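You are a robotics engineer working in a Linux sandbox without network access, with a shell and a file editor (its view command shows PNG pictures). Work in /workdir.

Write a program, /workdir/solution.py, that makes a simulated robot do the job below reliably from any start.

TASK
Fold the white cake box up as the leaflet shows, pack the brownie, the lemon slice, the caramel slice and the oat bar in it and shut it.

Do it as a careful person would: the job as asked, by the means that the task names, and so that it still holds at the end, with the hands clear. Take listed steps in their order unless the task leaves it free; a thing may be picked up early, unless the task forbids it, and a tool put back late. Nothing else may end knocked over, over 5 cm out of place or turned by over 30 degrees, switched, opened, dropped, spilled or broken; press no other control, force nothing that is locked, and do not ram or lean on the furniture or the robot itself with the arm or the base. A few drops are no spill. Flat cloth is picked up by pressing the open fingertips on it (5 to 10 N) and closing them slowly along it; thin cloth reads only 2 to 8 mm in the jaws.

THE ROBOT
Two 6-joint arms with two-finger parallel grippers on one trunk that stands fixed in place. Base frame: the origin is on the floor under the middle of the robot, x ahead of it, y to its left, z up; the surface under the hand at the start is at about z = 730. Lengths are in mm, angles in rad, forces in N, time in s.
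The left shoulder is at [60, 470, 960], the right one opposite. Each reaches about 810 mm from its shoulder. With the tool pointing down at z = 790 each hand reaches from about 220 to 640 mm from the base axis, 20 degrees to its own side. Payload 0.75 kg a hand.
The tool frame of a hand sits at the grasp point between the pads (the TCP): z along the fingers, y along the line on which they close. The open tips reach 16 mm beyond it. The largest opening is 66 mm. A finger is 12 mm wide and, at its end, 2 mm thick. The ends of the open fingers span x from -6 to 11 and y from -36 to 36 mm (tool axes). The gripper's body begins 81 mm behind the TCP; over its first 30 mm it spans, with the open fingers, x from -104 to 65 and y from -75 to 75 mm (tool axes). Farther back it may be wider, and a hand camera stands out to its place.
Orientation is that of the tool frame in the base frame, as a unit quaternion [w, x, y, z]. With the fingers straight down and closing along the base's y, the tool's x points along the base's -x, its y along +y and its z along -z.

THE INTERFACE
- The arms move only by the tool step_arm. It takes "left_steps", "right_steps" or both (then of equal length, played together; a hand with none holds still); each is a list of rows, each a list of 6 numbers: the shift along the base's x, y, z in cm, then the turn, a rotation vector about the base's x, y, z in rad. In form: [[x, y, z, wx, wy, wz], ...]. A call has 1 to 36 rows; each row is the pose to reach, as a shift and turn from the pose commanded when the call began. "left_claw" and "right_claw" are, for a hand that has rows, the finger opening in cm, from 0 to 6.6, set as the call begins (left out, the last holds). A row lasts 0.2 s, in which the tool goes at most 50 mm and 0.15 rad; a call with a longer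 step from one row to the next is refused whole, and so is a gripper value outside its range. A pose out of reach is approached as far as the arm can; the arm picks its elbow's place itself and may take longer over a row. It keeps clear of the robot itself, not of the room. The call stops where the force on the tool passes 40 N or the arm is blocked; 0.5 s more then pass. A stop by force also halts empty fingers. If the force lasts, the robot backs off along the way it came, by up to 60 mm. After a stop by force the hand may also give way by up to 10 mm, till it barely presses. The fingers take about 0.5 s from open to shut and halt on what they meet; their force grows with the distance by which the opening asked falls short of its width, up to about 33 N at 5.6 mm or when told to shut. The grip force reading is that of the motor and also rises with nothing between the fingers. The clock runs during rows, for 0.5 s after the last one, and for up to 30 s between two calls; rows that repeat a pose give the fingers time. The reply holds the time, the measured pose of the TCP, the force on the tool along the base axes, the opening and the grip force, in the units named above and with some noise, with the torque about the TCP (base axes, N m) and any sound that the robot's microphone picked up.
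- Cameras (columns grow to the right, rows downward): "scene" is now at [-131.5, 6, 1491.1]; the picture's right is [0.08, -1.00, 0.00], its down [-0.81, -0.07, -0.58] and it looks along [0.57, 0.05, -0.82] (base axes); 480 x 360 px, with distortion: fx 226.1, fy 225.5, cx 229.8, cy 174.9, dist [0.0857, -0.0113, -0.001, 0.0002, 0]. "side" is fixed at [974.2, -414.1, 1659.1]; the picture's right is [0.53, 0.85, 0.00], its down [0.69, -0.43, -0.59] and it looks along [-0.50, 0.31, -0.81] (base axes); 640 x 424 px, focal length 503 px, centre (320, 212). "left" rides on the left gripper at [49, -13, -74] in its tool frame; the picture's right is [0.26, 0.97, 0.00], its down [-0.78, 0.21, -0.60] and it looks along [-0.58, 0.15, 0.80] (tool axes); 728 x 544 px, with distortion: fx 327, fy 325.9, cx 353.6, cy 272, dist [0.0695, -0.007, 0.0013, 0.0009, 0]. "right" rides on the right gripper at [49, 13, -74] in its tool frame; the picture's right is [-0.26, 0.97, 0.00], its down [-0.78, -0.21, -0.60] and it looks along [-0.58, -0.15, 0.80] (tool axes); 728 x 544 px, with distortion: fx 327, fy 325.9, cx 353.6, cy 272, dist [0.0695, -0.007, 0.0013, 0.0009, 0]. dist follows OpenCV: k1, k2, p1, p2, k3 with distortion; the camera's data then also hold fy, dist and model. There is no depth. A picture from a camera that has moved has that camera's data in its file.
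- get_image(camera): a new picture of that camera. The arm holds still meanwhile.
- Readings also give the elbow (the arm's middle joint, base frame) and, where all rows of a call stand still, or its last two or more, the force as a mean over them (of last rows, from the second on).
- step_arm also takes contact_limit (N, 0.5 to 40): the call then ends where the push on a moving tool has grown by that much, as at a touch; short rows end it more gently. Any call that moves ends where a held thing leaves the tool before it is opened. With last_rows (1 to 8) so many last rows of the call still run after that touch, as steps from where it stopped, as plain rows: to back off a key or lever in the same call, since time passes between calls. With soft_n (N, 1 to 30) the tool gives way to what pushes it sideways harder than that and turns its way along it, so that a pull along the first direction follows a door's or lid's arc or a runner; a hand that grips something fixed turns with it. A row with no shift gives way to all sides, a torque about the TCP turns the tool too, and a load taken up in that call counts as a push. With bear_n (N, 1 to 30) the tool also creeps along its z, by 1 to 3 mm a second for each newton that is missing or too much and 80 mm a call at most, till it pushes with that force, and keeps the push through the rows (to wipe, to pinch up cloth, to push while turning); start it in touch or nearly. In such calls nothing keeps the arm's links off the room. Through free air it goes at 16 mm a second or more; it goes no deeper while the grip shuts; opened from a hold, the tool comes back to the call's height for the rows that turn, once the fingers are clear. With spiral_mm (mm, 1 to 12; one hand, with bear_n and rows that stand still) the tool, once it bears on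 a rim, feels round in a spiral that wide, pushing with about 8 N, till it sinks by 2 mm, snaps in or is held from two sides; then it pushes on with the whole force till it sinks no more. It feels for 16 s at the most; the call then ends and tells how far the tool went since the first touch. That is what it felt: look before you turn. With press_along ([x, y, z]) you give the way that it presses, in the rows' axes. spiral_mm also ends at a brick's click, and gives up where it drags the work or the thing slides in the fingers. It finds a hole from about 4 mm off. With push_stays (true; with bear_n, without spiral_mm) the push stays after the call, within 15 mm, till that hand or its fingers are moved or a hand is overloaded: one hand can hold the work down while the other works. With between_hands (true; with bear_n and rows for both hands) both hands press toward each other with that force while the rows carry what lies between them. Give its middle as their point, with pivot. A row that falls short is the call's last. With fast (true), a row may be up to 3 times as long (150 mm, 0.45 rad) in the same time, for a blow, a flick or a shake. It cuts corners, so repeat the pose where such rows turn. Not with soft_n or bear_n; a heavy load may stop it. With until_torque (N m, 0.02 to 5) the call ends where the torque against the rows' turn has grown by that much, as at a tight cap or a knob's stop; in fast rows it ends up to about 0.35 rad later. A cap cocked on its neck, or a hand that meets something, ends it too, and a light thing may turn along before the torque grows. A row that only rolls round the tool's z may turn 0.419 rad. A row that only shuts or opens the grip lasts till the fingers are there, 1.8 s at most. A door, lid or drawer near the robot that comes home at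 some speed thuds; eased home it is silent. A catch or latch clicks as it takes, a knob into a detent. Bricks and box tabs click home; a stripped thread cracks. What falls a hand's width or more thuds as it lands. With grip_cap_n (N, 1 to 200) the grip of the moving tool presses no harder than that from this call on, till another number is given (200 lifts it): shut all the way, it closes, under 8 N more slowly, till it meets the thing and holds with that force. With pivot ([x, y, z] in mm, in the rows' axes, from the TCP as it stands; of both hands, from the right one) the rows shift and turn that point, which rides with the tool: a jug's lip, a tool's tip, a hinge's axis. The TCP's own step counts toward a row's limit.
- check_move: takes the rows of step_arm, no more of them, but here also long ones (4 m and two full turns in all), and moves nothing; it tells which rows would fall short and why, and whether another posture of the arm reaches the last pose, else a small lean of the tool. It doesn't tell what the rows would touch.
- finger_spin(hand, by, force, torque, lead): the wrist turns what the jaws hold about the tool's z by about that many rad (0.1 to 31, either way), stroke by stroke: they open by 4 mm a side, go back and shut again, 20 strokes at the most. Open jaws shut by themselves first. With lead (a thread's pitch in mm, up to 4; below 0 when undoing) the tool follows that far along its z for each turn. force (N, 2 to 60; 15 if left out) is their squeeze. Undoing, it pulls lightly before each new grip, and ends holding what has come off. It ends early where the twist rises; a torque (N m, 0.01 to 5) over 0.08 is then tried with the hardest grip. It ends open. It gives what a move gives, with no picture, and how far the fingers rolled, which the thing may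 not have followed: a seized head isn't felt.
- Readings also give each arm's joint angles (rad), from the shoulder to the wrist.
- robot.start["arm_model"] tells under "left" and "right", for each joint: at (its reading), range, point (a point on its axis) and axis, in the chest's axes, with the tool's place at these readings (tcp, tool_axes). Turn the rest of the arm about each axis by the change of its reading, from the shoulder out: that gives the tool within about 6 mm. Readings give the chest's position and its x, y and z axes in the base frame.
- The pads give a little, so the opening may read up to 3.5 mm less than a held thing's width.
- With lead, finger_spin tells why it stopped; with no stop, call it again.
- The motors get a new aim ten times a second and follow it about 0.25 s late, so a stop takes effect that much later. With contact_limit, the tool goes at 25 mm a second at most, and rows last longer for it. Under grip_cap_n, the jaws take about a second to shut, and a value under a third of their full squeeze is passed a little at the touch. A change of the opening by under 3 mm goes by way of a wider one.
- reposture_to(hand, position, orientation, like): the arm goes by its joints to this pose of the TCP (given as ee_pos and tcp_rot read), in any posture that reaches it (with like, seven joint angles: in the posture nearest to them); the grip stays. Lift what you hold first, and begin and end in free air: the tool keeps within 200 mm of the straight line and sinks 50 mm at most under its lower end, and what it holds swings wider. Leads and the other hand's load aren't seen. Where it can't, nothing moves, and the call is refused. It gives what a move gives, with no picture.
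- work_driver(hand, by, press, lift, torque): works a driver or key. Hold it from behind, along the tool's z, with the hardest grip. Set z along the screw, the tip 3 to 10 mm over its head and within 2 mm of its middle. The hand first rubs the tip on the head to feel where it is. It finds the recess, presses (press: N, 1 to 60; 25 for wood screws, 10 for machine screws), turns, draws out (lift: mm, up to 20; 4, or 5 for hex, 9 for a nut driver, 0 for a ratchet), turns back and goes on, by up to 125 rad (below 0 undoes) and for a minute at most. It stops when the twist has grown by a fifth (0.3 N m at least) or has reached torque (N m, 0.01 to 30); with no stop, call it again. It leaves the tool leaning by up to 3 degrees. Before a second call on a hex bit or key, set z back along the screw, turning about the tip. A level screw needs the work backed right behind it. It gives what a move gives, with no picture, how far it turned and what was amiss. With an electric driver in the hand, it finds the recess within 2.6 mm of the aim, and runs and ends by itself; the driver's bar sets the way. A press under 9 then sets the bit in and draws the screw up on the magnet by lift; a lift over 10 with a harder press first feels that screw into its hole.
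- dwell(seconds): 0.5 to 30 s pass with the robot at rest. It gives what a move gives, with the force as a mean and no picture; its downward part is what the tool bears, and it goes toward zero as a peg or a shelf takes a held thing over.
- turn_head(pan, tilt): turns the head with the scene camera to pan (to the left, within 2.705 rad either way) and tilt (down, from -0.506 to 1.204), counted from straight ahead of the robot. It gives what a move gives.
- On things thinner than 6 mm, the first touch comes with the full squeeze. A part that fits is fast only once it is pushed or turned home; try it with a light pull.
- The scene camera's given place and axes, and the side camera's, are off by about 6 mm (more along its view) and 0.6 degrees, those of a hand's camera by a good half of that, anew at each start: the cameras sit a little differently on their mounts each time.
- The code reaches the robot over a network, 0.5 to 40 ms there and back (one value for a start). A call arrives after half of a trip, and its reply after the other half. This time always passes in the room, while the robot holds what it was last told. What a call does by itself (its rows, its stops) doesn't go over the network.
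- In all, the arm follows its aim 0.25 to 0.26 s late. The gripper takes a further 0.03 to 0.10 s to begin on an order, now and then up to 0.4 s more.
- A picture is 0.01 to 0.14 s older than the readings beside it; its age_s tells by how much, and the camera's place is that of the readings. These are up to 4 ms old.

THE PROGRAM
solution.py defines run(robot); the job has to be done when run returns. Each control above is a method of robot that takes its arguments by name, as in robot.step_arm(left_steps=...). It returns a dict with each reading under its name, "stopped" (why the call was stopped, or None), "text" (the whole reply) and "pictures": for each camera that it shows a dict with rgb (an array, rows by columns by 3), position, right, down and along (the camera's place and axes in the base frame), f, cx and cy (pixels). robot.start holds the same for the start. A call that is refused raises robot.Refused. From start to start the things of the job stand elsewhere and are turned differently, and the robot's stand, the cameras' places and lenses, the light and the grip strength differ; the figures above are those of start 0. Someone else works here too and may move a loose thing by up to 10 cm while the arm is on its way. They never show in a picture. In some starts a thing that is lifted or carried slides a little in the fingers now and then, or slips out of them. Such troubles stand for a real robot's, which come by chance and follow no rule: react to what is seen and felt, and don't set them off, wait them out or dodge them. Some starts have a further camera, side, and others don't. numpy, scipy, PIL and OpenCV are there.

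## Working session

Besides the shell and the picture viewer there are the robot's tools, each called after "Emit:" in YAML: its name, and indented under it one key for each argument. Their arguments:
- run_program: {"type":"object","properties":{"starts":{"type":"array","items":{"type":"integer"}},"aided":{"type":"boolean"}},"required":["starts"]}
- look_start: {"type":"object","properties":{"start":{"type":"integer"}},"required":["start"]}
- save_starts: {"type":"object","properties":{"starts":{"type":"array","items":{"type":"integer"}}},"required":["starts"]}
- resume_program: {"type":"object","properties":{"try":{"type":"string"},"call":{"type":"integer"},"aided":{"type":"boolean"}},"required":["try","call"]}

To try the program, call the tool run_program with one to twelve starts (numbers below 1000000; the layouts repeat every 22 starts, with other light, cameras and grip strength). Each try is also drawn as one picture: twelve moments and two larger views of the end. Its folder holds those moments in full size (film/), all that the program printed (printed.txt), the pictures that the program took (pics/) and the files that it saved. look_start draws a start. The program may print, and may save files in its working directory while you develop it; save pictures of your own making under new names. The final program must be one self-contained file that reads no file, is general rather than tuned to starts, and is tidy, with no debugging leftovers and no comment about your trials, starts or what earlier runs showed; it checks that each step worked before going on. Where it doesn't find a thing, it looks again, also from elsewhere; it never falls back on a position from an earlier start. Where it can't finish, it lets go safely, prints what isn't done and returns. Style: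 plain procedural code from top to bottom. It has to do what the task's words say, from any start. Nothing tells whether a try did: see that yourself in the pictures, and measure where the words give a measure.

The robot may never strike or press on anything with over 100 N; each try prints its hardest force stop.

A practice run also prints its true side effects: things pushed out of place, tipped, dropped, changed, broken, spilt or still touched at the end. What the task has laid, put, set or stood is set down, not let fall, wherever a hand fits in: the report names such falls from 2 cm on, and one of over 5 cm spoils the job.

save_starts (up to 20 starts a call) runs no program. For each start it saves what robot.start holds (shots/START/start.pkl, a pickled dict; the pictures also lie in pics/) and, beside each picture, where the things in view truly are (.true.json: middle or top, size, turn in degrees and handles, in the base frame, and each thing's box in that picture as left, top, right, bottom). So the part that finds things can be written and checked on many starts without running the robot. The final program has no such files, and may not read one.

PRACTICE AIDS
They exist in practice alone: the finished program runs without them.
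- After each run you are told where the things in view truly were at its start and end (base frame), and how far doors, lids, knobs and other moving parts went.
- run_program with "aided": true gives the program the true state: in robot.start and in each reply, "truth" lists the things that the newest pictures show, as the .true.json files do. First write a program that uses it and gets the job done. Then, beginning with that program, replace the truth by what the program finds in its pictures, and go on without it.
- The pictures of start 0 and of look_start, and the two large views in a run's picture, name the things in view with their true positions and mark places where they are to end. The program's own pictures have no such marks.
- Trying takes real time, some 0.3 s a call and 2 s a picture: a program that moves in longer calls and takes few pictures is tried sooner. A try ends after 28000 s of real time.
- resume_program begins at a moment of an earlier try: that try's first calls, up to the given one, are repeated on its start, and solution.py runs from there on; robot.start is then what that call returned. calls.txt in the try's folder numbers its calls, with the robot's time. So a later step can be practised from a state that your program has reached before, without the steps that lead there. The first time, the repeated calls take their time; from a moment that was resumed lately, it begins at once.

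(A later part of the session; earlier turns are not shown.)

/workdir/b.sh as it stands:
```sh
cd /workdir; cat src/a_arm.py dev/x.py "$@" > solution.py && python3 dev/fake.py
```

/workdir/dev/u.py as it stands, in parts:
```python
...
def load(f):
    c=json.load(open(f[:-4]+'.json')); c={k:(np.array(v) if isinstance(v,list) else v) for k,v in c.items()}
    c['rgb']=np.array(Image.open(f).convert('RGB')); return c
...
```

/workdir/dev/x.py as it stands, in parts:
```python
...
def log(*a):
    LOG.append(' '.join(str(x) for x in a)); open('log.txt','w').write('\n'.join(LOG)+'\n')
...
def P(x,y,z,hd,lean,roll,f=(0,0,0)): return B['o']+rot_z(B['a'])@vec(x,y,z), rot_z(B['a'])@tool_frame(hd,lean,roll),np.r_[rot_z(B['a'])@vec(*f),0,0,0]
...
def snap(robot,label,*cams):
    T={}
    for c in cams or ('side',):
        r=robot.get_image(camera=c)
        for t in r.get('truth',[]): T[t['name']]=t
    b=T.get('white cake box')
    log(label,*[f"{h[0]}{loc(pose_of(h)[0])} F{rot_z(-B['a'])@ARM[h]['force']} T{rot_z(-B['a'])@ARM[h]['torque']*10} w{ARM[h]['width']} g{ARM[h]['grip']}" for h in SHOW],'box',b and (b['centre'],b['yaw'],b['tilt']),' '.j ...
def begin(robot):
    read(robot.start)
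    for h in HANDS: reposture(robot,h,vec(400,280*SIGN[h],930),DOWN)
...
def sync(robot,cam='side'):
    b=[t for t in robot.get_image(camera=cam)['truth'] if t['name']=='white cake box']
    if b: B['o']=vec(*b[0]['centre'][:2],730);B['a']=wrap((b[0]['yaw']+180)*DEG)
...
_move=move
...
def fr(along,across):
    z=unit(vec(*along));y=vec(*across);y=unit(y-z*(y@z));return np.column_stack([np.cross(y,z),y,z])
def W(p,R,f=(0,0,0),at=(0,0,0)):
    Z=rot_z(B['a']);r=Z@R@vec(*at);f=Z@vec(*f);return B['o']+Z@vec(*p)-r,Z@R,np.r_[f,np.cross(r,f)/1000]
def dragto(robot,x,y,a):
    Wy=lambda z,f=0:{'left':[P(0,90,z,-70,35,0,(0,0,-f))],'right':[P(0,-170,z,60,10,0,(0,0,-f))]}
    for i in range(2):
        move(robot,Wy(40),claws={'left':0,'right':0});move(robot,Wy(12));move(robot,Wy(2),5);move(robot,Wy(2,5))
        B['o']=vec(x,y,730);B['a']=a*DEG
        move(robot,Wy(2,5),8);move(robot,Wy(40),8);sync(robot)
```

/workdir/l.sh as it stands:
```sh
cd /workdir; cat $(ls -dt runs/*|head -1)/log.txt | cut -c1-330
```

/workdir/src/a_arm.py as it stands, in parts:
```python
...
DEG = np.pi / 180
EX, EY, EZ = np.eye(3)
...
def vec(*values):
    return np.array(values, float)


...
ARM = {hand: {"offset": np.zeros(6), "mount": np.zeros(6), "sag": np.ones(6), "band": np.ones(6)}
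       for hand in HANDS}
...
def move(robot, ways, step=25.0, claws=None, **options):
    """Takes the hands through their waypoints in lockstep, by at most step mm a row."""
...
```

```bash
cd /workdir && ls pics dev runs | head -100 && cat dev/v.py && cat dev/flat.py dev/u.py
```

```text
dev:
e1.py
e2.py
e3.py
e4.py
e5.py
e6.py
em.py
fake.py
fg.py
fg2.py
fits.pkl
flat.py
geo.py
k3.py
kin.py
kp.py
kp2.py
mean.npy
rect.py
rect2.py
tr.py
tr2.py
tr3.py
u.py
v.py
x.py

pics:
a.png
leaf.png
leaf0.png
leaf1.png
leaf2.png
r.png
scenes.png
sides.png
sides2.png

runs:
003_start0
004_start2
005_start11
005_start13
006_start13
006_start17
007_start13
008_start13
009_start13
010_start13
011_start13
012_start13
013_start13
014_start13
015_start13
016_start13
017_start13
018_start13
019_start13
020_start13
021_start13
022_start13
023_start13
024_start13
025_start13
026_start13
027_start13
028_start13
029_start13
from u import *
import sys,os
# usage: v.py cams [first last] [cols scale] [run]
run=os.environ.get('RUN') or sorted(glob.glob('runs/*'),key=os.path.getmtime)[-1]
cams=sys.argv[1].split(',')
f=[x for x in sorted(glob.glob(run+'/pics/*.png'),key=lambda x:int(x.split('/')[-1].split('_')[0])) if '/000_' not in x and any(c in x.split('/')[-1] for c in cams)]
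n=len(f)
if len(sys.argv)>2: f=eval('f['+sys.argv[2]+']') if ':' in sys.argv[2] else [f[int(i)] for i in sys.argv[2].split(',')]
cols=int(sys.argv[3]) if len(sys.argv)>3 else 4
sheet(f,'pics/a.png',cols,scale=min(1,2.1/cols));print(run,n)
from u import *
from kin import *
from scipy.optimize import least_squares
from scipy.ndimage import map_coordinates, gaussian_filter
half=[(0,193.3),(38.3,193.3),(40,196),(72,196),(73.7,193.3),(96.3,193.3),(99.7,138.6),(103.5,138.6),None,(105.3,142.7),(141,142.7),(150.8,123),(150.8,83.5),(152.8,83.5),(152.8,-84),(150.8,-84),(150.8,-121.7),(141,-142),(105.3,-142),None,(98.3,-144.3),(107,-147),(115,-152),(123.5,-162),(132,-176),(140.3,-191.5),(140.3,-278.3),(98.3,-294),(98.3,-301.7),(92.3,-301.7),(81,-344.5),(0,-344.5),None,
 (38,81.7),(38,77),(74.5,77),(74.5,81.7),(38,81.7)]
def samples(half,step=5):
    P=[];N=[]
    for a,b in zip(half,half[1:]):
        if a is None or b is None: continue
        a=np.array(a,float);b=np.array(b,float);L=np.linalg.norm(b-a)
        if L<4: continue
        n=max(1,int(L/step));t=(b-a)/L
        for i in range(n):
            for s in(1,-1):
                P.append((a+(b-a)*(i+.5)/n)*[s,1]);N.append(np.array([-t[1],t[0]])*[s,1])
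    return np.c_[P,np.zeros(len(P))],np.c_[N,np.zeros(len(P))]
P0,N0=samples(half)
def moved(c,x):
    R=rv(x[3:]);d=dict(c);d['position']=c['position']+x[:3]
    for k in('right','down','along'): d[k]=R@c[k]
    return d
def fit(c,o,a,dbg=None):
    P=P0@rz(a).T+[o[0],o[1],732.8];N=N0@rz(a).T
    P[np.sum((c['position']-P)*N,1)>0,2]=730
    im=c['rgb'].astype(float);B=gaussian_filter(im[...,2],.7);w=np.percentile(B,85)
    dark=cv2.morphologyEx((im.max(2)<.45*w).astype(np.uint8),cv2.MORPH_OPEN,np.ones((11,11)));dark=cv2.dilate(dark,np.ones((9,9)))
    x=np.zeros(6)
    for rng in(35,25,16,10,6,4,3):
        d=moved(c,x);uv=proj(d,P);T=np.cross(N,[0,0,1]);t=proj(d,P+T)-uv;n=np.c_[-t[:,1],t[:,0]];n/=np.linalg.norm(n,axis=1)[:,None];n*=np.sign(np.sum(n*(proj(d,P+N)-uv),1))[:,None]
        s=np.arange(-rng-1,rng+1.1,.5);q=uv[:,None]+n[:,None]*s[:,None]
        v=map_coordinates(B,[q[...,1],q[...,0]],order=1,mode='nearest');m=map_coordinates(dark,[q[...,1],q[...,0]],order=0,cval=1)
        g=(v[:,:-4]-v[:,4:])*(m[:,2:-2]==0)/w;ss=s[2:-2]
        k=np.argmax(g*(1-.5*(ss/rng)**2),1);k=np.clip(k,1,len(ss)-2);i=np.arange(len(P))
        ok=(g[i,k]>.1)&(m[:,len(s)//2]==0)&((P-d['position'])@d['along']>30)
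        den=g[i,k-1]-2*g[i,k]+g[i,k+1];off=ss[k]+.25*np.clip((g[i,k-1]-g[i,k+1])/np.minimum(den,-1e-6),-2,2)
        tg=uv+n*off[:,None]
        f=lambda x:np.r_[np.sum((proj(moved(c,x),P[ok])-tg[ok])*n[ok],1),x[:3]/60*rng,x[3:]/.5*rng]
        r=least_squares(f,x,loss='cauchy',f_scale=rng/5,x_scale=[1,1,1,.005,.005,.005]);x=r.x
    if dbg is not None:
        v=c['rgb'].copy()
        for p in proj(moved(c,x),P[ok]): cv2.circle(v,tuple(int(round(z)) for z in p),1,(255,0,0),-1)
        dbg.append(v)
    return x,ok.sum(),np.median(abs(r.fun)),dark
if __name__=='__main__':
    acc=[];out={}
    for run,o,a in(('005_start11',(416,4),-10.2),('005_start13',(426,-54),9.5)):
        L=pickle.load(open(f'runs/{run}/cal.pkl','rb'));dbg=[];out[run]=[]
        for h,p,R,r,c in L:
            x,n,e,dark=fit(c,o,a*D,dbg);pm=np.array(r[h+'_ee_pos']);dp=c['position']+x[:3]+rv(x[3:])@(pm-c['position'])-pm
            print(h,n,round(e,2),np.round(dp,1),np.round(x[3:]/D,1),np.round(quat(r[h+'_tcp_rot']).T@x[3:]/D,1),np.round(joints(h,r),2))
            out[run].append((x,n,e))
            if e<.6:
                X,Y=np.meshgrid(np.arange(170,-170,-1/3),np.arange(220,-370,-1/3),indexing='ij');W=np.stack([X,Y,X*0],-1)@rz(a*D).T+[*o,732]
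                d=moved(c,x);uv=proj(d,W).astype(np.float32);B=c['rgb'][...,2].astype(np.float32);B/=np.percentile(B,85)
                wt=(1-cv2.remap(dark,uv[...,0],uv[...,1],0,borderValue=1))*((d['position'][2]-732)/np.linalg.norm(W-d['position'],axis=2)**2)**4
                acc.append((cv2.remap(B,uv[...,0],uv[...,1],1)*wt,wt)); acc=[tuple(np.sum(acc,0))]
        sheet(dbg[::4][:9],'pics/a.png',3,scale=.7)
    s,w=acc[0];s=s[:510]+s[::-1][np.r_[0,0:509]];w=w[:510]+w[::-1][np.r_[0,0:509]]
    v=np.clip(s/(w+1e-30)*230,0,255).astype(np.uint8);v=np.dstack([v]*3);np.save('dev/mean.npy',s/(w+1e-30))
    for p in P0: 
        if p[0]>0: v[int(round((170-p[0])*3)),int(round((220-p[1])*3))]=(255,0,0)
    Image.fromarray(v).save('pics/r.png');pickle.dump(out,open('dev/fits.pkl','wb'))
import numpy as np, json, cv2, glob, pickle
from PIL import Image, ImageOps
def load(f):
    c=json.load(open(f[:-4]+'.json')); c={k:(np.array(v) if isinstance(v,list) else v) for k,v in c.items()}
    c['rgb']=np.array(Image.open(f).convert('RGB')); return c
def proj(c,P):
    R=np.array([c['right'],c['down'],c['along']]); q=(np.asarray(P,float)-c['position'])@R.T
    x=q[...,0]/q[...,2]; y=q[...,1]/q[...,2]
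    k1,k2,p1,p2,k3=c.get('dist',np.zeros(5)); r=x*x+y*y; g=1+k1*r+k2*r*r+k3*r**3
    return np.stack([c['f']*(x*g+2*p1*x*y+p2*(r+2*x*x))+c['cx'],c.get('fy',c['f'])*(y*g+p1*(r+2*y*y)+2*p2*x*y)+c['cy']],-1)
def sheet(files,out,cols=2,rot=True,scale=1):
    ims=[]
    for f in files:
        im=Image.open(f).convert('RGB') if isinstance(f,str) else Image.fromarray(f)
        a=np.array(im).astype(float); a=np.clip(a*235/np.percentile(a,99.5),0,255).astype(np.uint8)
        if rot and isinstance(f,str) and ('left' in f or 'right' in f): a=a[::-1,::-1]
        a=cv2.resize(a,(int(728*scale),int(544*scale)),interpolation=cv2.INTER_AREA if a.shape[1]>728*scale else cv2.INTER_CUBIC)
        if isinstance(f,str): cv2.putText(a,f.split('/')[-1][:-4],(4,16),0,.5,(255,255,0),1)
        ims.append(a)
    while len(ims)%cols: ims.append(ims[0]*0)
    Image.fromarray(np.vstack([np.hstack(ims[i:i+cols]) for i in range(0,len(ims),cols)])).save(out)
```

View /workdir/start0/pics/000_side.png

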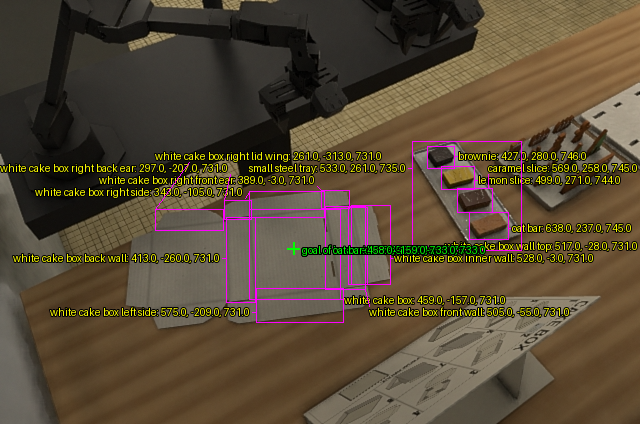

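View /workdir/pics/leaf.png

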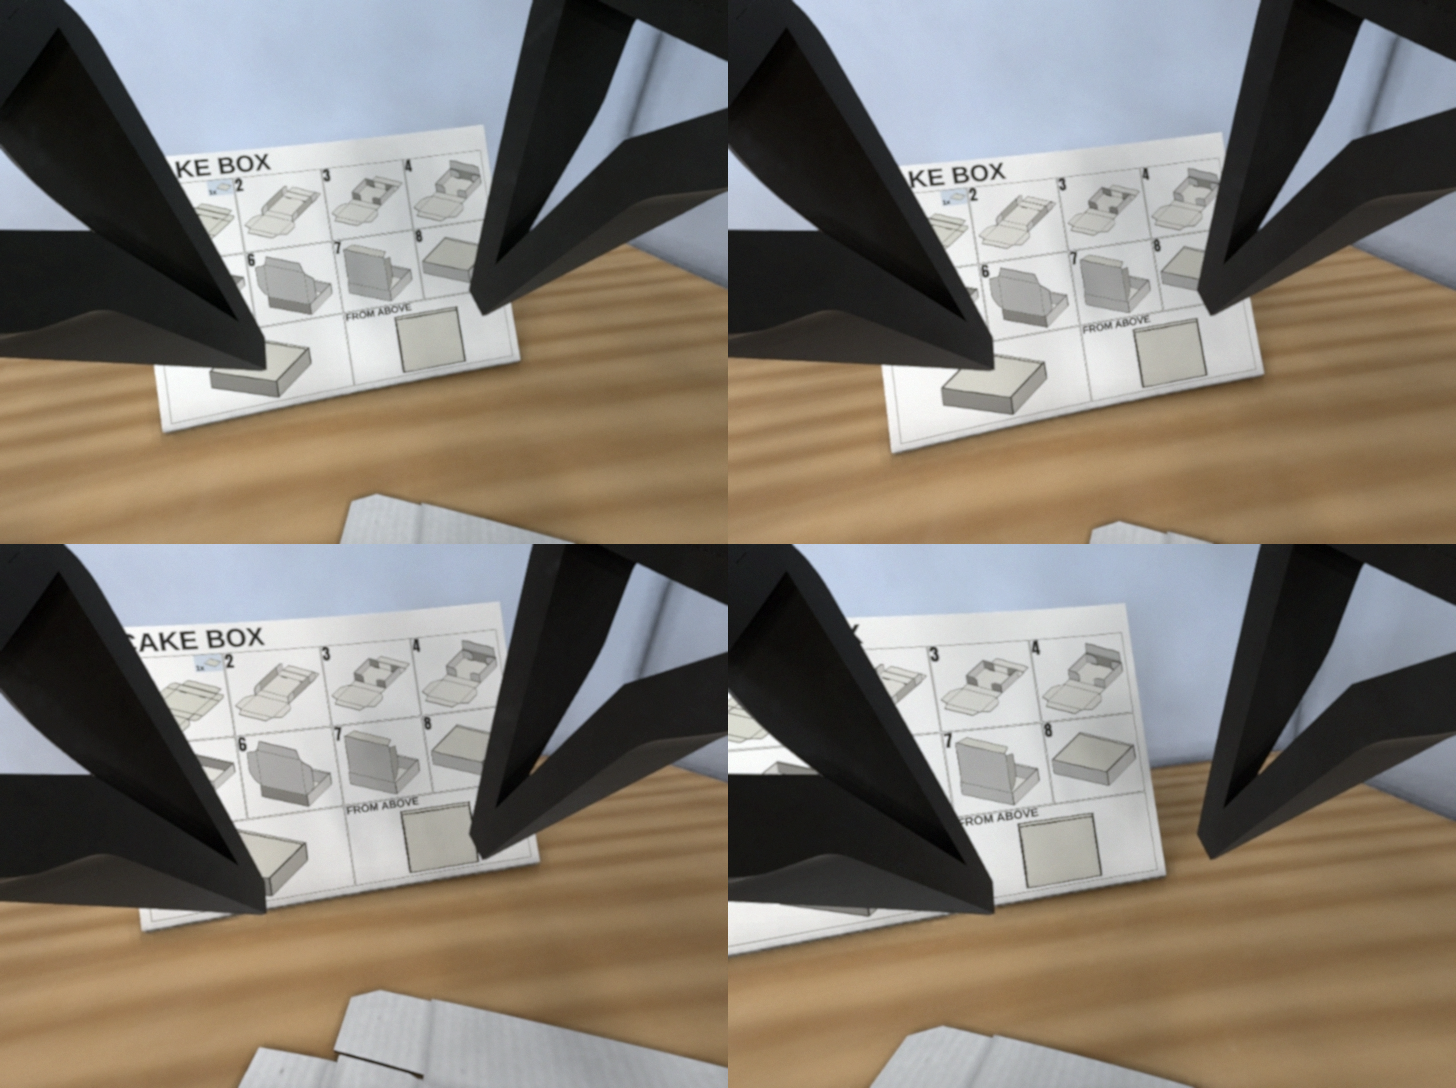

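```bash
cd /workdir && cat dev/e6.py dev/e4.py | head -120; cat runs/029_start13/log.txt | cut -c1-220 | head -40; cat shots/13/pics/000_side.true.json | head -c 5000
```

```text
def jac(h,q):
    p=forward(h,q)[0];return np.array([(forward(h,q+d)[0]-p)/1e-2 for d in np.eye(6)*1e-5]).T
def exp(robot):
    begin(robot);out=[];rng=np.random.default_rng(1)
    KP=vec(60,265,227,30,40,10)
    for k,(a,b) in enumerate((((0,120,-70,20,0),(0,-200,30,0,0)),((80,120,-90,40,90),(100,-100,80,35,90)),((-100,100,-60,0,90),(-100,-150,100,20,0)))):
        def at(z): return {'left':[P(a[0],a[1],z,*a[2:])],'right':[P(b[0],b[1],z,*b[2:])]}
        move(robot,at(60),claws={'left':0,'right':0});move(robot,at(12));move(robot,at(2),4)
        for i in range(20):
            f=vec(*rng.uniform(-6,6,2),-rng.uniform(12,24))*min(1,(i+1)/3);w={}
            for h in HANDS:
                q=ARM[h]['q']+ARM[h]['offset'];ff=f*[SIGN[h],SIGN[h],1]
                w[h]=[forward(h,q+jac(h,q).T@ff/KP)]*2;ARM[h]['band']=np.ones(6)*1e-3
            ok=move(robot,w)
            r=robot.dwell(seconds=.5);read(r)
            if ok: out.append((k,f,{h:(ARM[h]['command'],ARM[h]['q'],r[h+'_joint angles'],r[h+'_wrist_force'],r[h+'_torque']) for h in HANDS}))
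        for h in HANDS: ARM[h]['band']=np.ones(6)
        move(robot,at(60));sync(robot)
    pickle.dump(out,open('k.pkl','wb'))
def exp(robot):
    begin(robot);out=[];rng=np.random.default_rng(1)
    def rec(k):
        r=robot.dwell(seconds=.5);read(r)
        out.append((k,{h:(ARM[h]['command'],ARM[h]['q'],ARM[h]['aim'],pose_of(h),r[h+'_wrist_force'],r[h+'_torque']) for h in HANDS}))
    for k,(a,b) in enumerate((((0,100,-70,20,0),(0,-200,30,0,0)),((80,100,-50,40,90),(120,-50,40,30,90)),((-100,100,-60,0,90),(-100,-100,100,20,0)))):
        def at(z,d=np.zeros(6)): return {'left':[P(a[0]+d[0],a[1]+d[1],z+d[2],*a[2:])],'right':[P(b[0]+d[3],b[1]+d[4],z+d[5],*b[2:])]}
        move(robot,at(60),claws={'left':0,'right':0});move(robot,at(12))
        for z in (8,6,4,3,2,1,0,-2,-4):
            move(robot,at(z),3);rec(k)
        for i in range(14):
            move(robot,at(-3,rng.normal(size=6)*2.5),3);rec(k)
        move(robot,at(60))
    pickle.dump(out,open('k.pkl','wb'))
    move(robot,{h:[(vec(400,280*SIGN[h],930),DOWN)] for h in HANDS})
    out=[]
    def rows(h,ps):
        p0,R0=ARM[h]['command'];return [np.r_[(p-R@TIP-p0+R0@TIP)/10,rotvec(R@R0.T)].tolist() for p,R in ps]
    def good(h,p,R):
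        q=inverse(h,p,R);return q[2]>.45 and q[4]>.3 and abs(q[5])<2.8 and abs(q[3])<2 and q[1]<1.18
    while len(out)<60:
        h='right';R=tool_frame(rng.uniform(-30,150),rng.uniform(0,50),rng.uniform(-180,180));y=rng.uniform(-150,-50);z=rng.uniform(730,790)
        ps=[(vec(x,y,z),R) for x in np.arange(370,190,-5)]
        if all(good(h,*p) for p in ps): out.append(({h:ps},robot.check_move(right_steps=rows(h,ps))['text']))
    while len(out)<260:
        c=vec(rng.uniform(380,480),rng.uniform(-50,50),760);d=unit(vec(rng.normal()*.7,1,rng.normal()*.2))
        pp={h:(lambda R:[(c+SIGN[h]*d*s,R) for s in np.arange(105,-3,-3)])(tool_frame(-SIGN[h]*rng.uniform(20,130),rng.uniform(0,45),rng.uniform(-180,180))) for h in HANDS}
        if all(good(h,*p) for h in HANDS for p in pp[h][::5]): out.append((pp,robot.check_move(**{h+'_steps':rows(h,pp[h]) for h in HANDS})['text']))
    pickle.dump(out,open('c.pkl','wb'))
down r[-124.   -49.     1.6] F[-1.9 -3.4 26. ] T[-2.5  2.4  1.8] w65.5 g0.1 box ([401.0, -105.0, 731.0], -180.0, 0) 
grip r[-123.3  -49.1    1.5] F[ 0.9  3.  27.6] T[-2.9 -4.4  0.8] w61.3 g12.1 box ([399.0, -105.0, 731.0], -180.0, 0) 
t8 r[-122.8  -49.1    7.5] F[-5.  -4.  24.1] T[-1.3 -9.  -1.9] w60.7 g10.8 box ([399.0, -105.0, 731.0], -180.0, 0) Sn=13
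t16 r[-121.5  -49.1   11.4] F[-6.1 -4.2 24.6] T[-1.7 -8.5 -3.2] w59.9 g11.4 box ([399.0, -105.0, 731.0], -180.0, 0) Sn=22
rel r[-125.9  -49.8   20.7] F[ 3.5  4.5 -4.2] T[-0.7  0.4  0.3] w66.0 g0.1 box ([399.0, -105.0, 731.0], -180.0, 0) Sn=5
down r[-124.8  -50.2    1.8] F[-2.2 -6.3 24.9] T[-0.9 -0.3  0.5] w65.9 g0.1 box ([399.0, -105.0, 731.0], -180.0, 0) Sn=5
grip r[-123.6  -50.1    1.7] F[-3.1 -2.1 25.9] T[-1.6 -9.1 -0.9] w60.5 g11.8 box ([398.0, -105.0, 731.0], -180.0, 0) Sn=5
t8 r[-122.9  -50.1    7.3] F[-5.  -5.8 26.1] T[-0.3 -8.8 -1.4] w59.9 g9.9 box ([398.0, -105.0, 731.0], -180.0, 0) Sn=18
t24 r[-119.7  -50.4   15.2] F[-7.3 -4.6 26.5] T[-2.2 -7.6 -3. ] w58.0 g11.0 box ([398.0, -105.0, 731.0], -180.0, 0) Sn=37
rel r[-125.8  -49.3   21.2] F[ 5.   5.3 -4.4] T[-0.4  0.7  0.4] w66.0 g0.0 box ([398.0, -105.0, 731.0], -180.0, 0) Sn=13
down r[-123.7  -49.8    1.5] F[ 0.4 -2.6 23.9] T[-1.4  4.1  0.8] w65.8 g0.0 box ([398.0, -105.0, 731.0], -180.0, 0) Sn=13
grip r[-122.5  -50.     1.6] F[-1.4 -1.  24.8] T[-2.2 -6.1 -1.2] w59.8 g12.6 box ([396.0, -104.0, 731.0], -179.0, 0) Sn=13
t8 r[-121.6  -49.7    7.3] F[-3.4 -5.2 23.9] T[-1.2 -7.6 -0.6] w59.0 g12.0 box ([396.0, -104.0, 731.0], -179.0, 0) Sn=27
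t34 r[-114.9  -50.    18.6] F[-6.5 -3.3 25.2] T[-0.4 -5.7 -1.7] w54.6 g0.9 box ([396.0, -104.0, 731.0], -179.0, 0) Sn=58
rel r[-125.2  -49.4   22. ] F[ 3.6  5.3 -2.9] T[-0.5  0.6  0.1] w65.8 g0.0 box ([396.0, -105.0, 731.0], -179.0, 0) Sn=25
down r[125.8 -49.4   1.6] F[ 0.8  0.4 20.5] T[-1.6  6.3  1. ] w65.7 g0.1 box ([396.0, -105.0, 731.0], -179.0, 0) 
grip r[122.  -49.1   2. ] F[ 1.7  1.2 12.9] T[-0.5  2.7  0.6] w57.4 g7.5 box ([396.0, -105.0, 731.0], -179.0, 0) 
t8 r[121.3 -49.3   7.4] F[ 7.1  5.1 10.3] T[0.2 5.4 0.5] w57.0 g7.1 box ([396.0, -105.0, 731.0], -179.0, 0) Sf=12
t16 r[120.  -49.8  11.4] F[9.  6.5 9. ] T[-0.7  4.7 -0.7] w55.8 g7.4 box ([395.0, -105.0, 731.0], -180.0, 0) Sf=21
rel r[125.2 -51.3  22.2] F[-11.   -6.9   1.9] T[-0.3 -0.5 -0.3] w65.9 g0.1 box ([394.0, -105.0, 731.0], -179.0, 0) Sf=4
down r[127.  -48.8   1.5] F[ 6.8  3.4 20. ] T[-2.1  8.4  0.8] w65.9 g0.2 box ([394.0, -105.0, 731.0], -179.0, 0) Sf=4
grip r[122.  -48.7   1.9] F[8.6 6.2 9.8] T[-1.   3.9 -1.9] w56.4 g7.3 box ([394.0, -105.0, 731.0], -179.0, 0) Sf=4
t8 r[121.3 -48.6   7.1] F[9.2 5.6 9.8] T[-0.1  5.1  0.3] w55.9 g6.5 box ([394.0, -105.0, 731.0], -179.0, 0) Sf=15
t24 r[118.6 -49.1  14.9] F[8.2 6.2 8.9] T[-0.7  4.2 -0.3] w54.7 g3.1 box ([393.0, -105.0, 731.0], -180.0, 0) Sf=32
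rel r[124.5 -51.3  21.6] F[-9.3 -6.8  1.8] T[-0.  -0.2 -0.4] w66.1 g0.0 box ([392.0, -106.0, 731.0], -179.0, 0) Sf=10
down r[124.4 -51.4   1.5] F[-2.2 -2.1 21.2] T[-1.2 -4.3 -0.6] w64.4 g0.1 box ([392.0, -106.0, 731.0], -179.0, 0) Sf=10
grip r[123.  -51.5   1.8] F[-4.8 -4.8 11.1] T[0.6 1.6 1.2] w56.4 g7.0 box ([393.0, -106.0, 731.0], -179.0, 0) Sf=10
t8 r[122.4 -51.2   7.1] F[ 6.9  3.6 11.1] T[-1.1  5.3  1.5] w55.8 g6.0 box ([393.0, -106.0, 731.0], -179.0, 0) Sf=22
t34 r[116.7 -51.8  18.9] F[ 6.4  4.3 10. ] T[-0.2  3.3 -1.2] w53.3 g0.3 box ([393.0, -106.0, 731.0], -180.0, 0) Sf=49
rel r[125.  -51.   20.8] F[-10.5  -6.7   1.7] T[-0.8 -0.1 -0.7] w65.8 g0.1 box ([392.0, -105.0, 731.0], -179.0, 0) Sf=20
{"time_s": 0.0, "things": [{"name": "white cake box", "centre": [426.0, -54.0, 731.0], "size": [203.0, 173.0, 3.0], "yaw": -171.0, "tilt": 0, "foot_top_z": [730.0, 733.0], "box": [268, 170, 381, 256]}, {"name": "brownie", "centre": [276.0, 260.0, 746.0], "size": [52.0, 42.0, 24.0], "yaw": -93.0, "tilt": 0, "foot_top_z": [734.0, 758.0], "box": [287, 342, 321, 374]}, {"name": "white cake box inside", "top": [426.0, -56.0, 733.0], "size": [176.0, 136.0], "yaw": -171.0}, {"name": "lemon slice", "centre": [348.0, 259.0, 744.0], "size": [64.0, 38.0, 21.0], "yaw": -98.0, "tilt": 0, "foot_top_z": [734.0, 755.0], "box": [252, 319, 291, 360]}, {"name": "caramel slice", "centre": [420.0, 253.0, 745.0], "size": [64.0, 38.0, 22.0], "yaw": -100.0, "tilt": 0, "foot_top_z": [734.0, 756.0], "box": [224, 298, 262, 337]}, {"name": "oat bar", "centre": [491.0, 239.0, 745.0], "size": [75.0, 38.0, 22.0], "yaw": -94.0, "tilt": 0, "foot_top_z": [734.0, 756.0], "box": [199, 274, 239, 314]}, {"name": "chimney biscuit", "centre": [468.0, 478.0, 766.0], "size": [42.0, 8.0, 60.0], "yaw": -90.0, "tilt": 0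, "foot_top_z": [736.0, 796.0], "box": [120, 387, 150, 417]}, {"name": "white cake box right front ear", "centre": [282.0, 36.0, 731.0], "handles": [[282.0, 59.0, 731.0]], "moves": "turns", "axis": [0.99, 0.16, 0.0], "pivot": [286.0, 7.0, 731.0], "now": -0.0, "shut_open": [90.0, 0.0], "box": [346, 255, 376, 285]}, {"name": "white cake box right side", "centre": [300.0, -75.0, 731.0], "moves": "turns", "axis": [-0.16, 0.99, 0.0], "pivot": [326.0, -71.0, 731.0], "now": 0.0, "shut_open": [90.0, 0.0], "box": [355, 197, 401, 263]}, {"name": "forked tree biscuit", "centre": [516.0, 478.0, 776.0], "size": [56.0, 8.0, 79.0], "yaw": -90.0, "tilt": 0, "foot_top_z": [737.0, 816.0], "box": [100, 372, 133, 406]}, {"name": "forked tree biscuit", "centre": [564.0, 478.0, 776.0], "size": [56.0, 8.0, 79.0], "yaw": -90.0, "tilt": 0, "foot_top_z": [737.0, 816.0], "box": [80, 357, 115, 390]}, {"name": "white cake box front wall", "centre": [407.0, 57.0, 731.0], "moves": "turns", "axis": [0.99, 0.16, 0.0], "pivot": [411.0, 31.0, 731.0], "now": -0.0, "shut_open": [90.0, 0.0], "box": [257, 225, 354, 277]}, {"name": "white cake box wall top", "centre": [402.0, 85.0, 731.0], "moves": "turns", "axis": [0.99, 0.16, 0.0], "pivot": [403.0, 82.0, 731.0], "now": -0.0, "shut_open": [90.0, 0.0], "box": [258, 244, 344, 278]}, {"name": "snowman biscuit", "centre": [516.0, 563.0, 775.0], "size": [40.0, 8.0, 78.0], "yaw": -90.0, "tilt": 0, "foot_top_z": [736.0, 814.0], "box": [65, 419, 90, 424]}, {"name": "white cake box right back ear", "centre": [319.0, -185.0, 731.0], "handles": [[327.0, -206.0, 731.0]], "moves": "turns", "axis": [-0.99, -0.16, 0.0], "pivot": [313.0, -157.0, 731.0], "now": 0.0, "shut_open": [90.0, 0.0], "box": [381, 180, 405, 204]}, {"name": "fence biscuit", "centre": [468.0, 563.0, 760.0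], "size": [60.0, 8.0, 46.0], "yaw": -90.0, "tilt": 0, "foot_top_z": [737.0, 783.0]}]}
```

```bash
cd /workdir && cat > dev/e7.py <<'EOF'
def crease(robot,h,hinge,out,L,across,tmax=45,cap=10,press=18,holds=(0,)):
    out=vec(*out,0);s=np.sign(out@vec(*across))
    def Q(t,d,w,F=0,z=0,share=1):
        R=fr(out*np.sin(t*DEG)-EZ*np.cos(t*DEG),across)
        p=W(vec(*hinge,2.8+z)-out*d,R,(0,0,-F),(0,-s*w/2,0));p[2][3:]*=share;return p
    reach=L
    move(robot,{h:[Q(-2.5,10,66,0,70)]},claws={h:66})
    for cyc in range(5):
        sync(robot,h)
        d=61-reach if cyc<2 else 12
        move(robot,{h:[Q(-2.5,d,66,0,45),Q(-2.5,d,66,0,8)]})
        move(robot,{h:[Q(-2.5,d,66),Q(-2.5,d,66,press/2,share=0),Q(-2.5,d,66,press,share=.3)]},3)
        w=66
        while True:
            move(robot,{h:[Q(-2.5,d,w-5,press,share=.5)]*3},4,claws={h:w-10},grip_cap_n=cap)
            w0,w=w,ARM[h]['width']
            if w>w0-8 or w<12:break
        snap(robot,'grip',h)
        t=-2.5
        while True:
            t=min(tmax,t+8);flush=d*np.cos(t*DEG)+2
            move(robot,{h:[Q(t,d,max(flush,w-3),press)]},1.5,claws={h:max(flush,w-8)})
            w0,w=w,ARM[h]['width']
            log('  ',t,w,ARM[h]['grip'])
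            if t==tmax and (w>w0-2 or w<flush+3):break
        snap(robot,f't{t}',h)
        done=w<flush+6
        for hold in holds if done else (0,):
            if hold:
                move(robot,{h:[Q(t,d,flush,press)]*3},claws={h:flush})
                for i in range(0,hold,30): robot.dwell(seconds=min(30,hold))
                snap(robot,f'held{hold}',h)
            move(robot,{h:[Q(t,d,w,0,3),Q(t,d,66,0,3)]},30,claws={h:66})
            snap(robot,'open',h)
        move(robot,{h:[Q(-2.5,d,66,0,8),Q(-2.5,d,66,0,70 if done else 45)]},15)
        snap(robot,'rel',h)
        if done: break
        reach=L*.93
def exp(robot):
    begin(robot);dragto(robot,400,-100,0);h='right';SHOW[:]=[h]
    move(robot,{'left':[P(0,200,100,-90,30,0)]})
    crease(robot,h,(-101.6,-50),(-1,0),51.2,(-1,0,0),holds=(0,10,30))
    crease(robot,h,(101.6,-50),(1,0),51.2,(-1,0,0),tmax=40,holds=(0,30,60,120))
EOF
./b.sh dev/e7.py; python3 - <<'EOF'
import pickle
s=pickle.load(open('/workdir/shots/13/start.pkl','rb'))
print(s['arm_model']['right'])
EOF
```

```text
left pitch after  0 [415.  35. 761.] [-0.84, 0.68, 1.71, -0.68, 0.18, 0.83]
dry ok 90 []
{'at': [1.10828, 0.57631, 0.0, 0.94527, 0.00157, 1.6434, 1.1006], 'range': [[-3.05433, 3.05433], [-1.81514, 1.22173], [0.0, 0.0], [0.03491, 3.10669], [-3.05433, 3.05433], [-1.8326, 2.19911], [-3.05433, 3.05433]], 'point': [[60.0, -470.0, -48.0], [60.0, -470.0, 0.0], [60.0, -470.0, 0.0], [155.2, -279.0, 219.1], [244.4, -100.3, 228.9], [288.9, -10.9, 233.9], [287.7, -13.0, 129.1]], 'axis': [[0.0, 0.0, 1.0], [-0.8949, 0.4462, 0.0], [0.0, 0.0, 0.0], [-0.8949, 0.4462, 0.0], [0.4457, 0.8939, 0.0492], [-0.895, 0.4461, 0.0016], [-0.0118, -0.0202, -0.9997]], 'slides': [False, False, False, False, False, False, False], 'tcp': [286.6, -14.9, 34.2], 'tool_axes':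 [[-0.9999, -0.0069, 0.0112], [-0.0071, 0.9998, -0.0201], [-0.011, -0.0202, -0.9997]]}
```

```bash
cd /workdir && sed -i 's/holds=(0,10,30)/holds=(2,)/; s/holds=(0,30,60,120)/holds=(90,)/' dev/e7.py && sed -i "s/P(0,90,z,-70,35,0/P(0,110,z,-70,25,0/" dev/x.py && ./b.sh dev/e7.py
```

```text
dry ok 69 []
```

Emit:
run_program:
  starts: [13]
  aided: true

```text
start 13: the program ran to its end; ended at 53 s after 46 calls; force stops 0; side effects: bake box right side is still touched; picture: runs/030_start13/film.png
truly, at the start (base frame, mm): white cake box middle [426.0, -54.0, 731.0], turned -171.0 degrees; brownie middle [276.0, 260.0, 746.0], turned -93.0 degrees; white cake box inside top [426.0, -56.0, 733.0], turned -171.0 degrees; lemon slice middle [348.0, 259.0, 744.0], turned -98.0 degrees; caramel slice middle [420.0, 253.0, 745.0], turned -100.0 degrees; oat bar middle [491.0, 239.0, 745.0], turned -94.0 degrees; chimney biscuit middle [468.0, 478.0, 766.0], turned -90.0 degrees; white cake box right front ear middle [282.0, 36.0, 731.0], turned to -0.0 degrees (shut 90.0, open 0.0); white cake box right side middle [300.0, -75.0, 731.0], turned to 0.0 degrees (shut 90.0, open 0.0); forked tree biscuit middle [516.0, 478.0, 776.0], turned -90.0 degrees; forked tree biscuit middle [564.0, 478.0, 776.0], turned -90.0 degrees; white cake box front wall middle [407.0, 57.0, 731.0], turned to -0.0 degrees (shut 90.0, open 0.0); white cake box wall top middle [402.0, 85.0, 731.0], turned to -0.0 degrees (shut 90.0, open 0.0); snowman biscuit middle [516.0, 563.0, 775.0], turned -90.0 degrees; white cake box right back ear middle [319.0, -185.0, 731.0], turned to 0.0 degrees (shut 90.0, open 0.0); fence biscuit middle [468.0, 563.0, 760.0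], turned -90.0 degrees
truly, at the end (base frame, mm): white cake box middle [419.0, -92.0, 732.0], turned -179.0 degrees; brownie middle [276.0, 260.0, 746.0], turned -93.0 degrees; white cake box inside top [419.0, -93.0, 733.0], turned -179.0 degrees; lemon slice middle [348.0, 259.0, 744.0], turned -98.0 degrees; caramel slice middle [420.0, 253.0, 745.0], turned -100.0 degrees; oat bar middle [491.0, 239.0, 745.0], turned -94.0 degrees; white cake box right side middle [302.0, -93.0, 752.0], turned to 53.4 degrees (shut 90.0, open 0.0); white cake box right back ear middle [304.0, -205.0, 752.0], turned to 0.1 degrees (shut 90.0, open 0.0); white cake box inner wall middle [418.0, 78.0, 732.0], turned to -0.0 degrees (shut 90.0, open 0.0); white cake box back wall middle [420.0, -204.0, 732.0], turned to -0.0 degrees (shut 90.0, open 0.0); white cake box wall top middle [418.0, 49.0, 732.0], turned to 0.4 degrees (shut 90.0, open 0.0); white cake box front wall middle [418.0, 21.0, 732.0], turned to 0.1 degrees (shut 90.0, open 0.0); white cake box right front ear middle [301.0, 20.0, 752.0], turned to 0.0 degrees (shut 90.0, open 0.0); white cake box right lid wing middle [304.0, -315.0, 732.0], turned to 0.2 degrees (shut 90.0, open 0.0); small steel tray middle [383.0, 252.0, 735.0], turned -96.0 degrees; white cake box left front ear middle [545.0, 22.0, 731.0], turned to 0.0 degrees (shut 90.0, open 0.0)
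truly, parts that move: white cake box right front ear turns from 90 (shut) to 0 (open) degrees: -0 at the start, -0 to -0 on the way, 0 at the end; white cake box right side turns from 90 (shut) to 0 (open) degrees: 0 at the start, 0 to 68.5 on the way, 53.4 at the end; white cake box front wall turns from 90 (shut) to 0 (open) degrees: -0 at the start, -0 to 0.2 on the way, 0.1 at the end; white cake box wall top turns from 90 (shut) to 0 (open) degrees: -0 at the start, -0 to 0.4 on the way, 0.4 at the end; white cake box right back ear turns from 90 (shut) to 0 (open) degrees: 0 at the start, 0 to 0.1 on the way, 0.1 at the end; white cake box inner wall turns from 90 (shut) to 0 (open) degrees: -0 at the start, -0 to -0 on the way, -0 at the end; white cake box right lid wing turns from 90 (shut) to 0 (open) degrees: 0 at the start, 0 to 0.2 on the way, 0.2 at the end; white cake box lid turns from 90 (shut) to 0 (open) degrees: 0 at the start, 0 to 0.1 on the way, 0 at the end
```

```bash
cd /workdir && ./l.sh | cut -c1-200 | tr -s ' ' | awk '/^ /{printf "%s;",$0;next}{print}'
```

```text
grip r[-123.5 -50.6 1.7] F[-5.3 -6.1 24.8] T[-0.7 -7.8 -0.1] w60.7 g9.2 box ([405.0, -94.0, 731.0], -179.0, 0) 
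 5.5 60.3 10.2; 13.5 60.0 8.4; 21.5 58.9 8.0; 29.5 57.9 8.4; 37.5 56.8 7.7; 45 54.8 8.5; 45 54.7 8.6;t45 r[-112.1 -50.5 23.3] F[-11.9 -7.8 29.9] T[-0.8 -3. -0.5] w54.7 g8.6 box ([406.0, -94.0, 731.0], -179.0, 0) Sn=56
open r[-116.8 -50.5 28.2] F[ 5. 4.3 -3.7] T[-0.3 -0.2 0. ] w66.0 g0.1 box ([407.0, -93.0, 731.0], -179.0, 0) Sn=25
rel r[-124.8 -49. 46.6] F[-0.2 -1.1 -3.8] T[ 0.5 -0.4 -0.1] w66.0 g0.1 box ([407.0, -93.0, 731.0], -179.0, 0) Sn=25
grip r[-118.7 -49.4 1.8] F[-3.6 -4.8 23.6] T[-0.3 -6.7 0.3] w58.4 g4.8 box ([405.0, -93.0, 731.0], -179.0, 0) Sn=25
 5.5 56.7 10.0; 13.5 54.8 9.4; 21.5 52.3 9.0; 29.5 49.3 7.9;FAIL stop
end r[-109.9 -49.3 19.6] F[-4.4 -3.6 2. ] T[ 0.5 0.3 -0.1] w45.8 g0.2 box ([419.0, -92.0, 732.0], -179.0, 0) Sn=53 stopped in row 3 (right hand): the held thing left the tool; the commanded pose 
```

```bash
cd /workdir && ls runs/030_start13; tail -8 runs/030_start13/calls.txt | cut -c1-400; tail -1 runs/030_start13/log.txt; python3 dev/v.py right,side -4: 2
```

```text
calls.txt
film
film.png
log.txt
pics
printed.txt
solution.py
39 43.9 s step_arm
40 43.9 s get_image
41 45.9 s step_arm
42 47.5 s step_arm
43 49.1 s step_arm
44 50.8 s step_arm
45 52.8 s step_arm
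46 52.8 s get_image
end r[-109.9  -49.3   19.6] F[-4.4 -3.6  2. ] T[ 0.5  0.3 -0.1] w45.8 g0.2 box ([419.0, -92.0, 732.0], -179.0, 0) Sn=53 stopped in row 3 (right hand): the held thing left the tool; the commanded pose is now the measured one[]
runs/030_start13 10
```

View /workdir/pics/a.png

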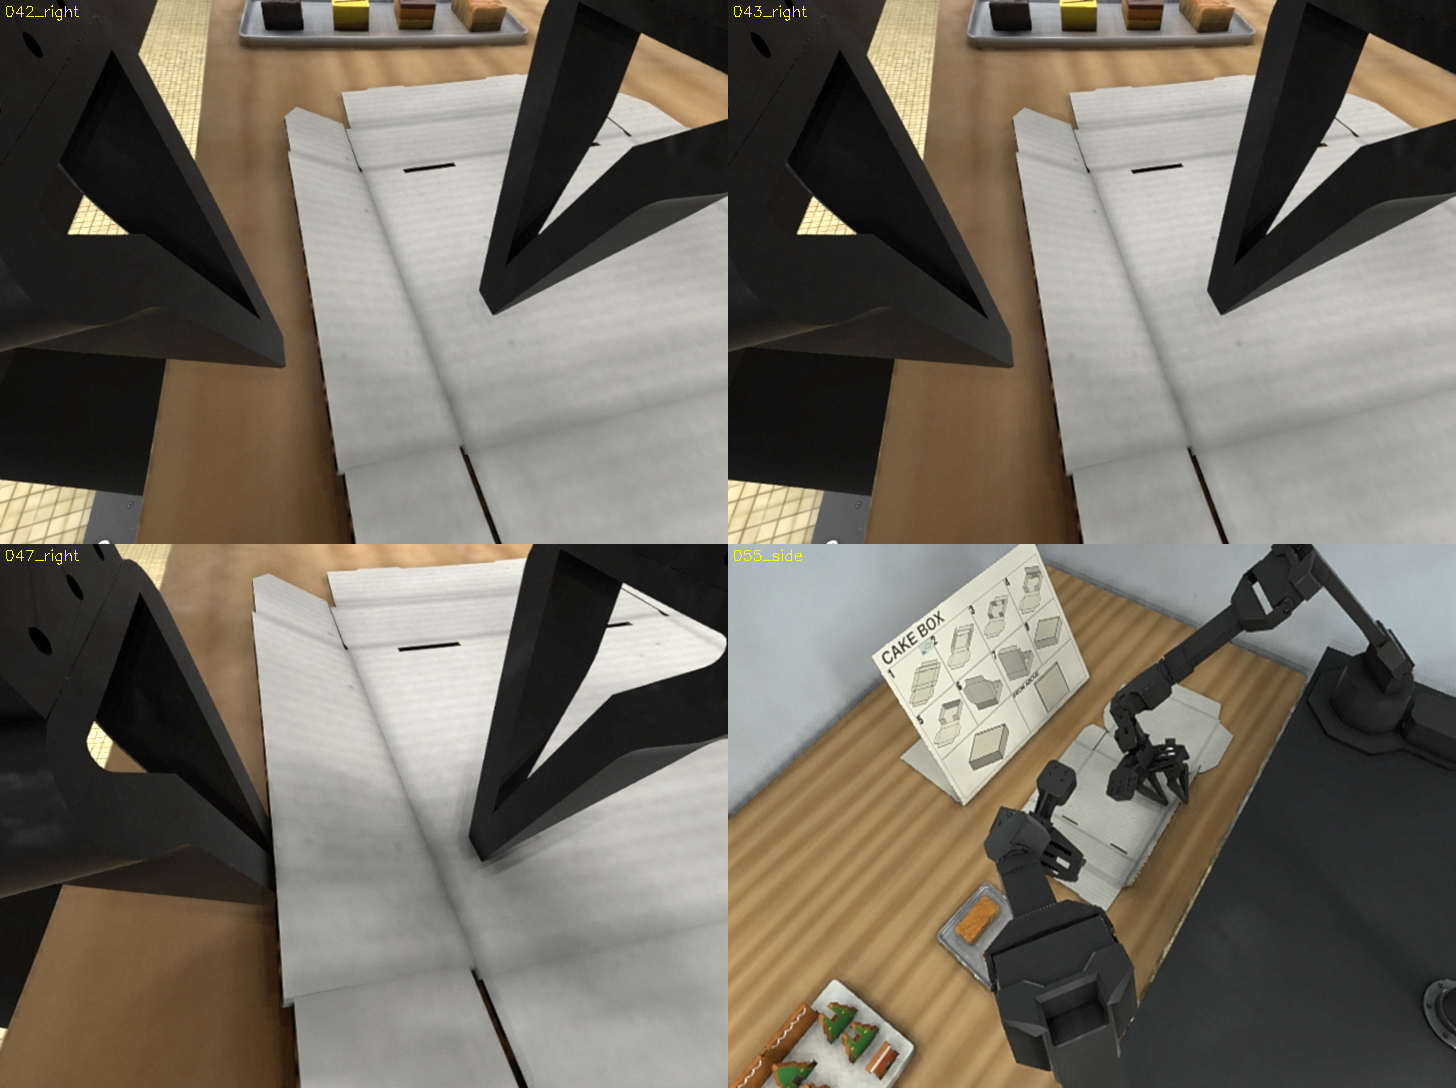

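```bash
cd /workdir && cat > dev/e7.py <<'EOF'
def crease(robot,h,hinge,out,L,across,tmax=45,cap=10,press=18,hold=0):
    out=vec(*out,0);s=np.sign(out@vec(*across))
    def Q(t,d,w,F=0,z=0,share=1):
        R=fr(out*np.sin(t*DEG)-EZ*np.cos(t*DEG),across)
        p=W(vec(*hinge,2.8+z)-out*d,R,(0,0,-F),(0,-s*w/2,0));p[2][3:]*=share;return p
    move(robot,{h:[Q(-2.5,10,66,0,70)]},claws={h:66})
    a0=0
    for cyc in range(3):
        sync(robot,h)
        d=61-L*np.cos(a0) if cyc<2 else 5
        move(robot,{h:[Q(-2.5,d,66,0,8)]})
        move(robot,{h:[Q(-2.5,d,66),Q(-2.5,d,66,press/2,share=0),Q(-2.5,d,66,press,share=.3)]},3)
        if cyc==2: break
        rel=lambda t:np.arcsin(min(.8,(L*np.sin(a0)+d*np.sin(t*DEG))/L))
        w=lambda t:d*np.cos(t*DEG)+L*np.cos(rel(t))
        _move(robot,{h:[Q(-2.5,d,61,press,share=.5)]*4+[Q(t,d,w(t),press) for t in np.arange(0,tmax+1,2.5)]},4,claws={h:w(tmax)-8},grip_cap_n=cap)
        snap(robot,'top',h)
        move(robot,{h:[Q(tmax,d,w(tmax),0,3),Q(tmax,d,66,0,3),Q(-2.5,d,66,0,8)]},30,claws={h:66})
        snap(robot,'rel',h)
        a0=(25*DEG,45*DEG)[cyc]
    _move(robot,{h:[Q(0,d,w,press) for w in (55,44,33,22,11,5,5,5)]},30,claws={h:0},grip_cap_n=12)
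    snap(robot,'clamp',h)
    _move(robot,{h:[Q(0,1.4,2.8,0,4)]*3},claws={h:0},grip_cap_n=200)
    snap(robot,'clamp',h)
    C=lambda t:W(vec(*hinge,1.4)+5.4*(EZ*np.cos(t*DEG)-out*np.sin(t*DEG)),fr(out*np.sin(t*DEG)-EZ*np.cos(t*DEG),across))
    _move(robot,{h:[C(t) for t in np.arange(0,tmax+1,5)]})
    snap(robot,'bent',h)
    for i in range(0,hold,30): robot.dwell(seconds=min(30,hold))
    _move(robot,{h:[C(t) for t in np.arange(tmax,-1,-5)]})
    move(robot,{h:[Q(0,0,0,0,4)]*2+[Q(0,0,0,0,70)]},claws={h:66})
    snap(robot,'rel',h)
def exp(robot):
    begin(robot);dragto(robot,400,-100,0);h='right';SHOW[:]=[h]
    move(robot,{'left':[P(0,200,100,-90,30,0)]})
    crease(robot,h,(-101.6,-50),(-1,0),51.2,(-1,0,0),hold=0)
    crease(robot,h,(101.6,-50),(1,0),51.2,(-1,0,0),hold=90)
EOF
./b.sh dev/e7.py; cat > l.sh <<'EOF'
cd /workdir; cat $(ls -dt runs/*|head -1)/log.txt | tr -s ' ' | sed 's/\.0\b//g; s/\[ /[/g; s/, 73[0-9]\]/]/; s/; the commanded pose is now the measured one//' | cut -c1-300
EOF
```

```text
dry ok 74 []
```

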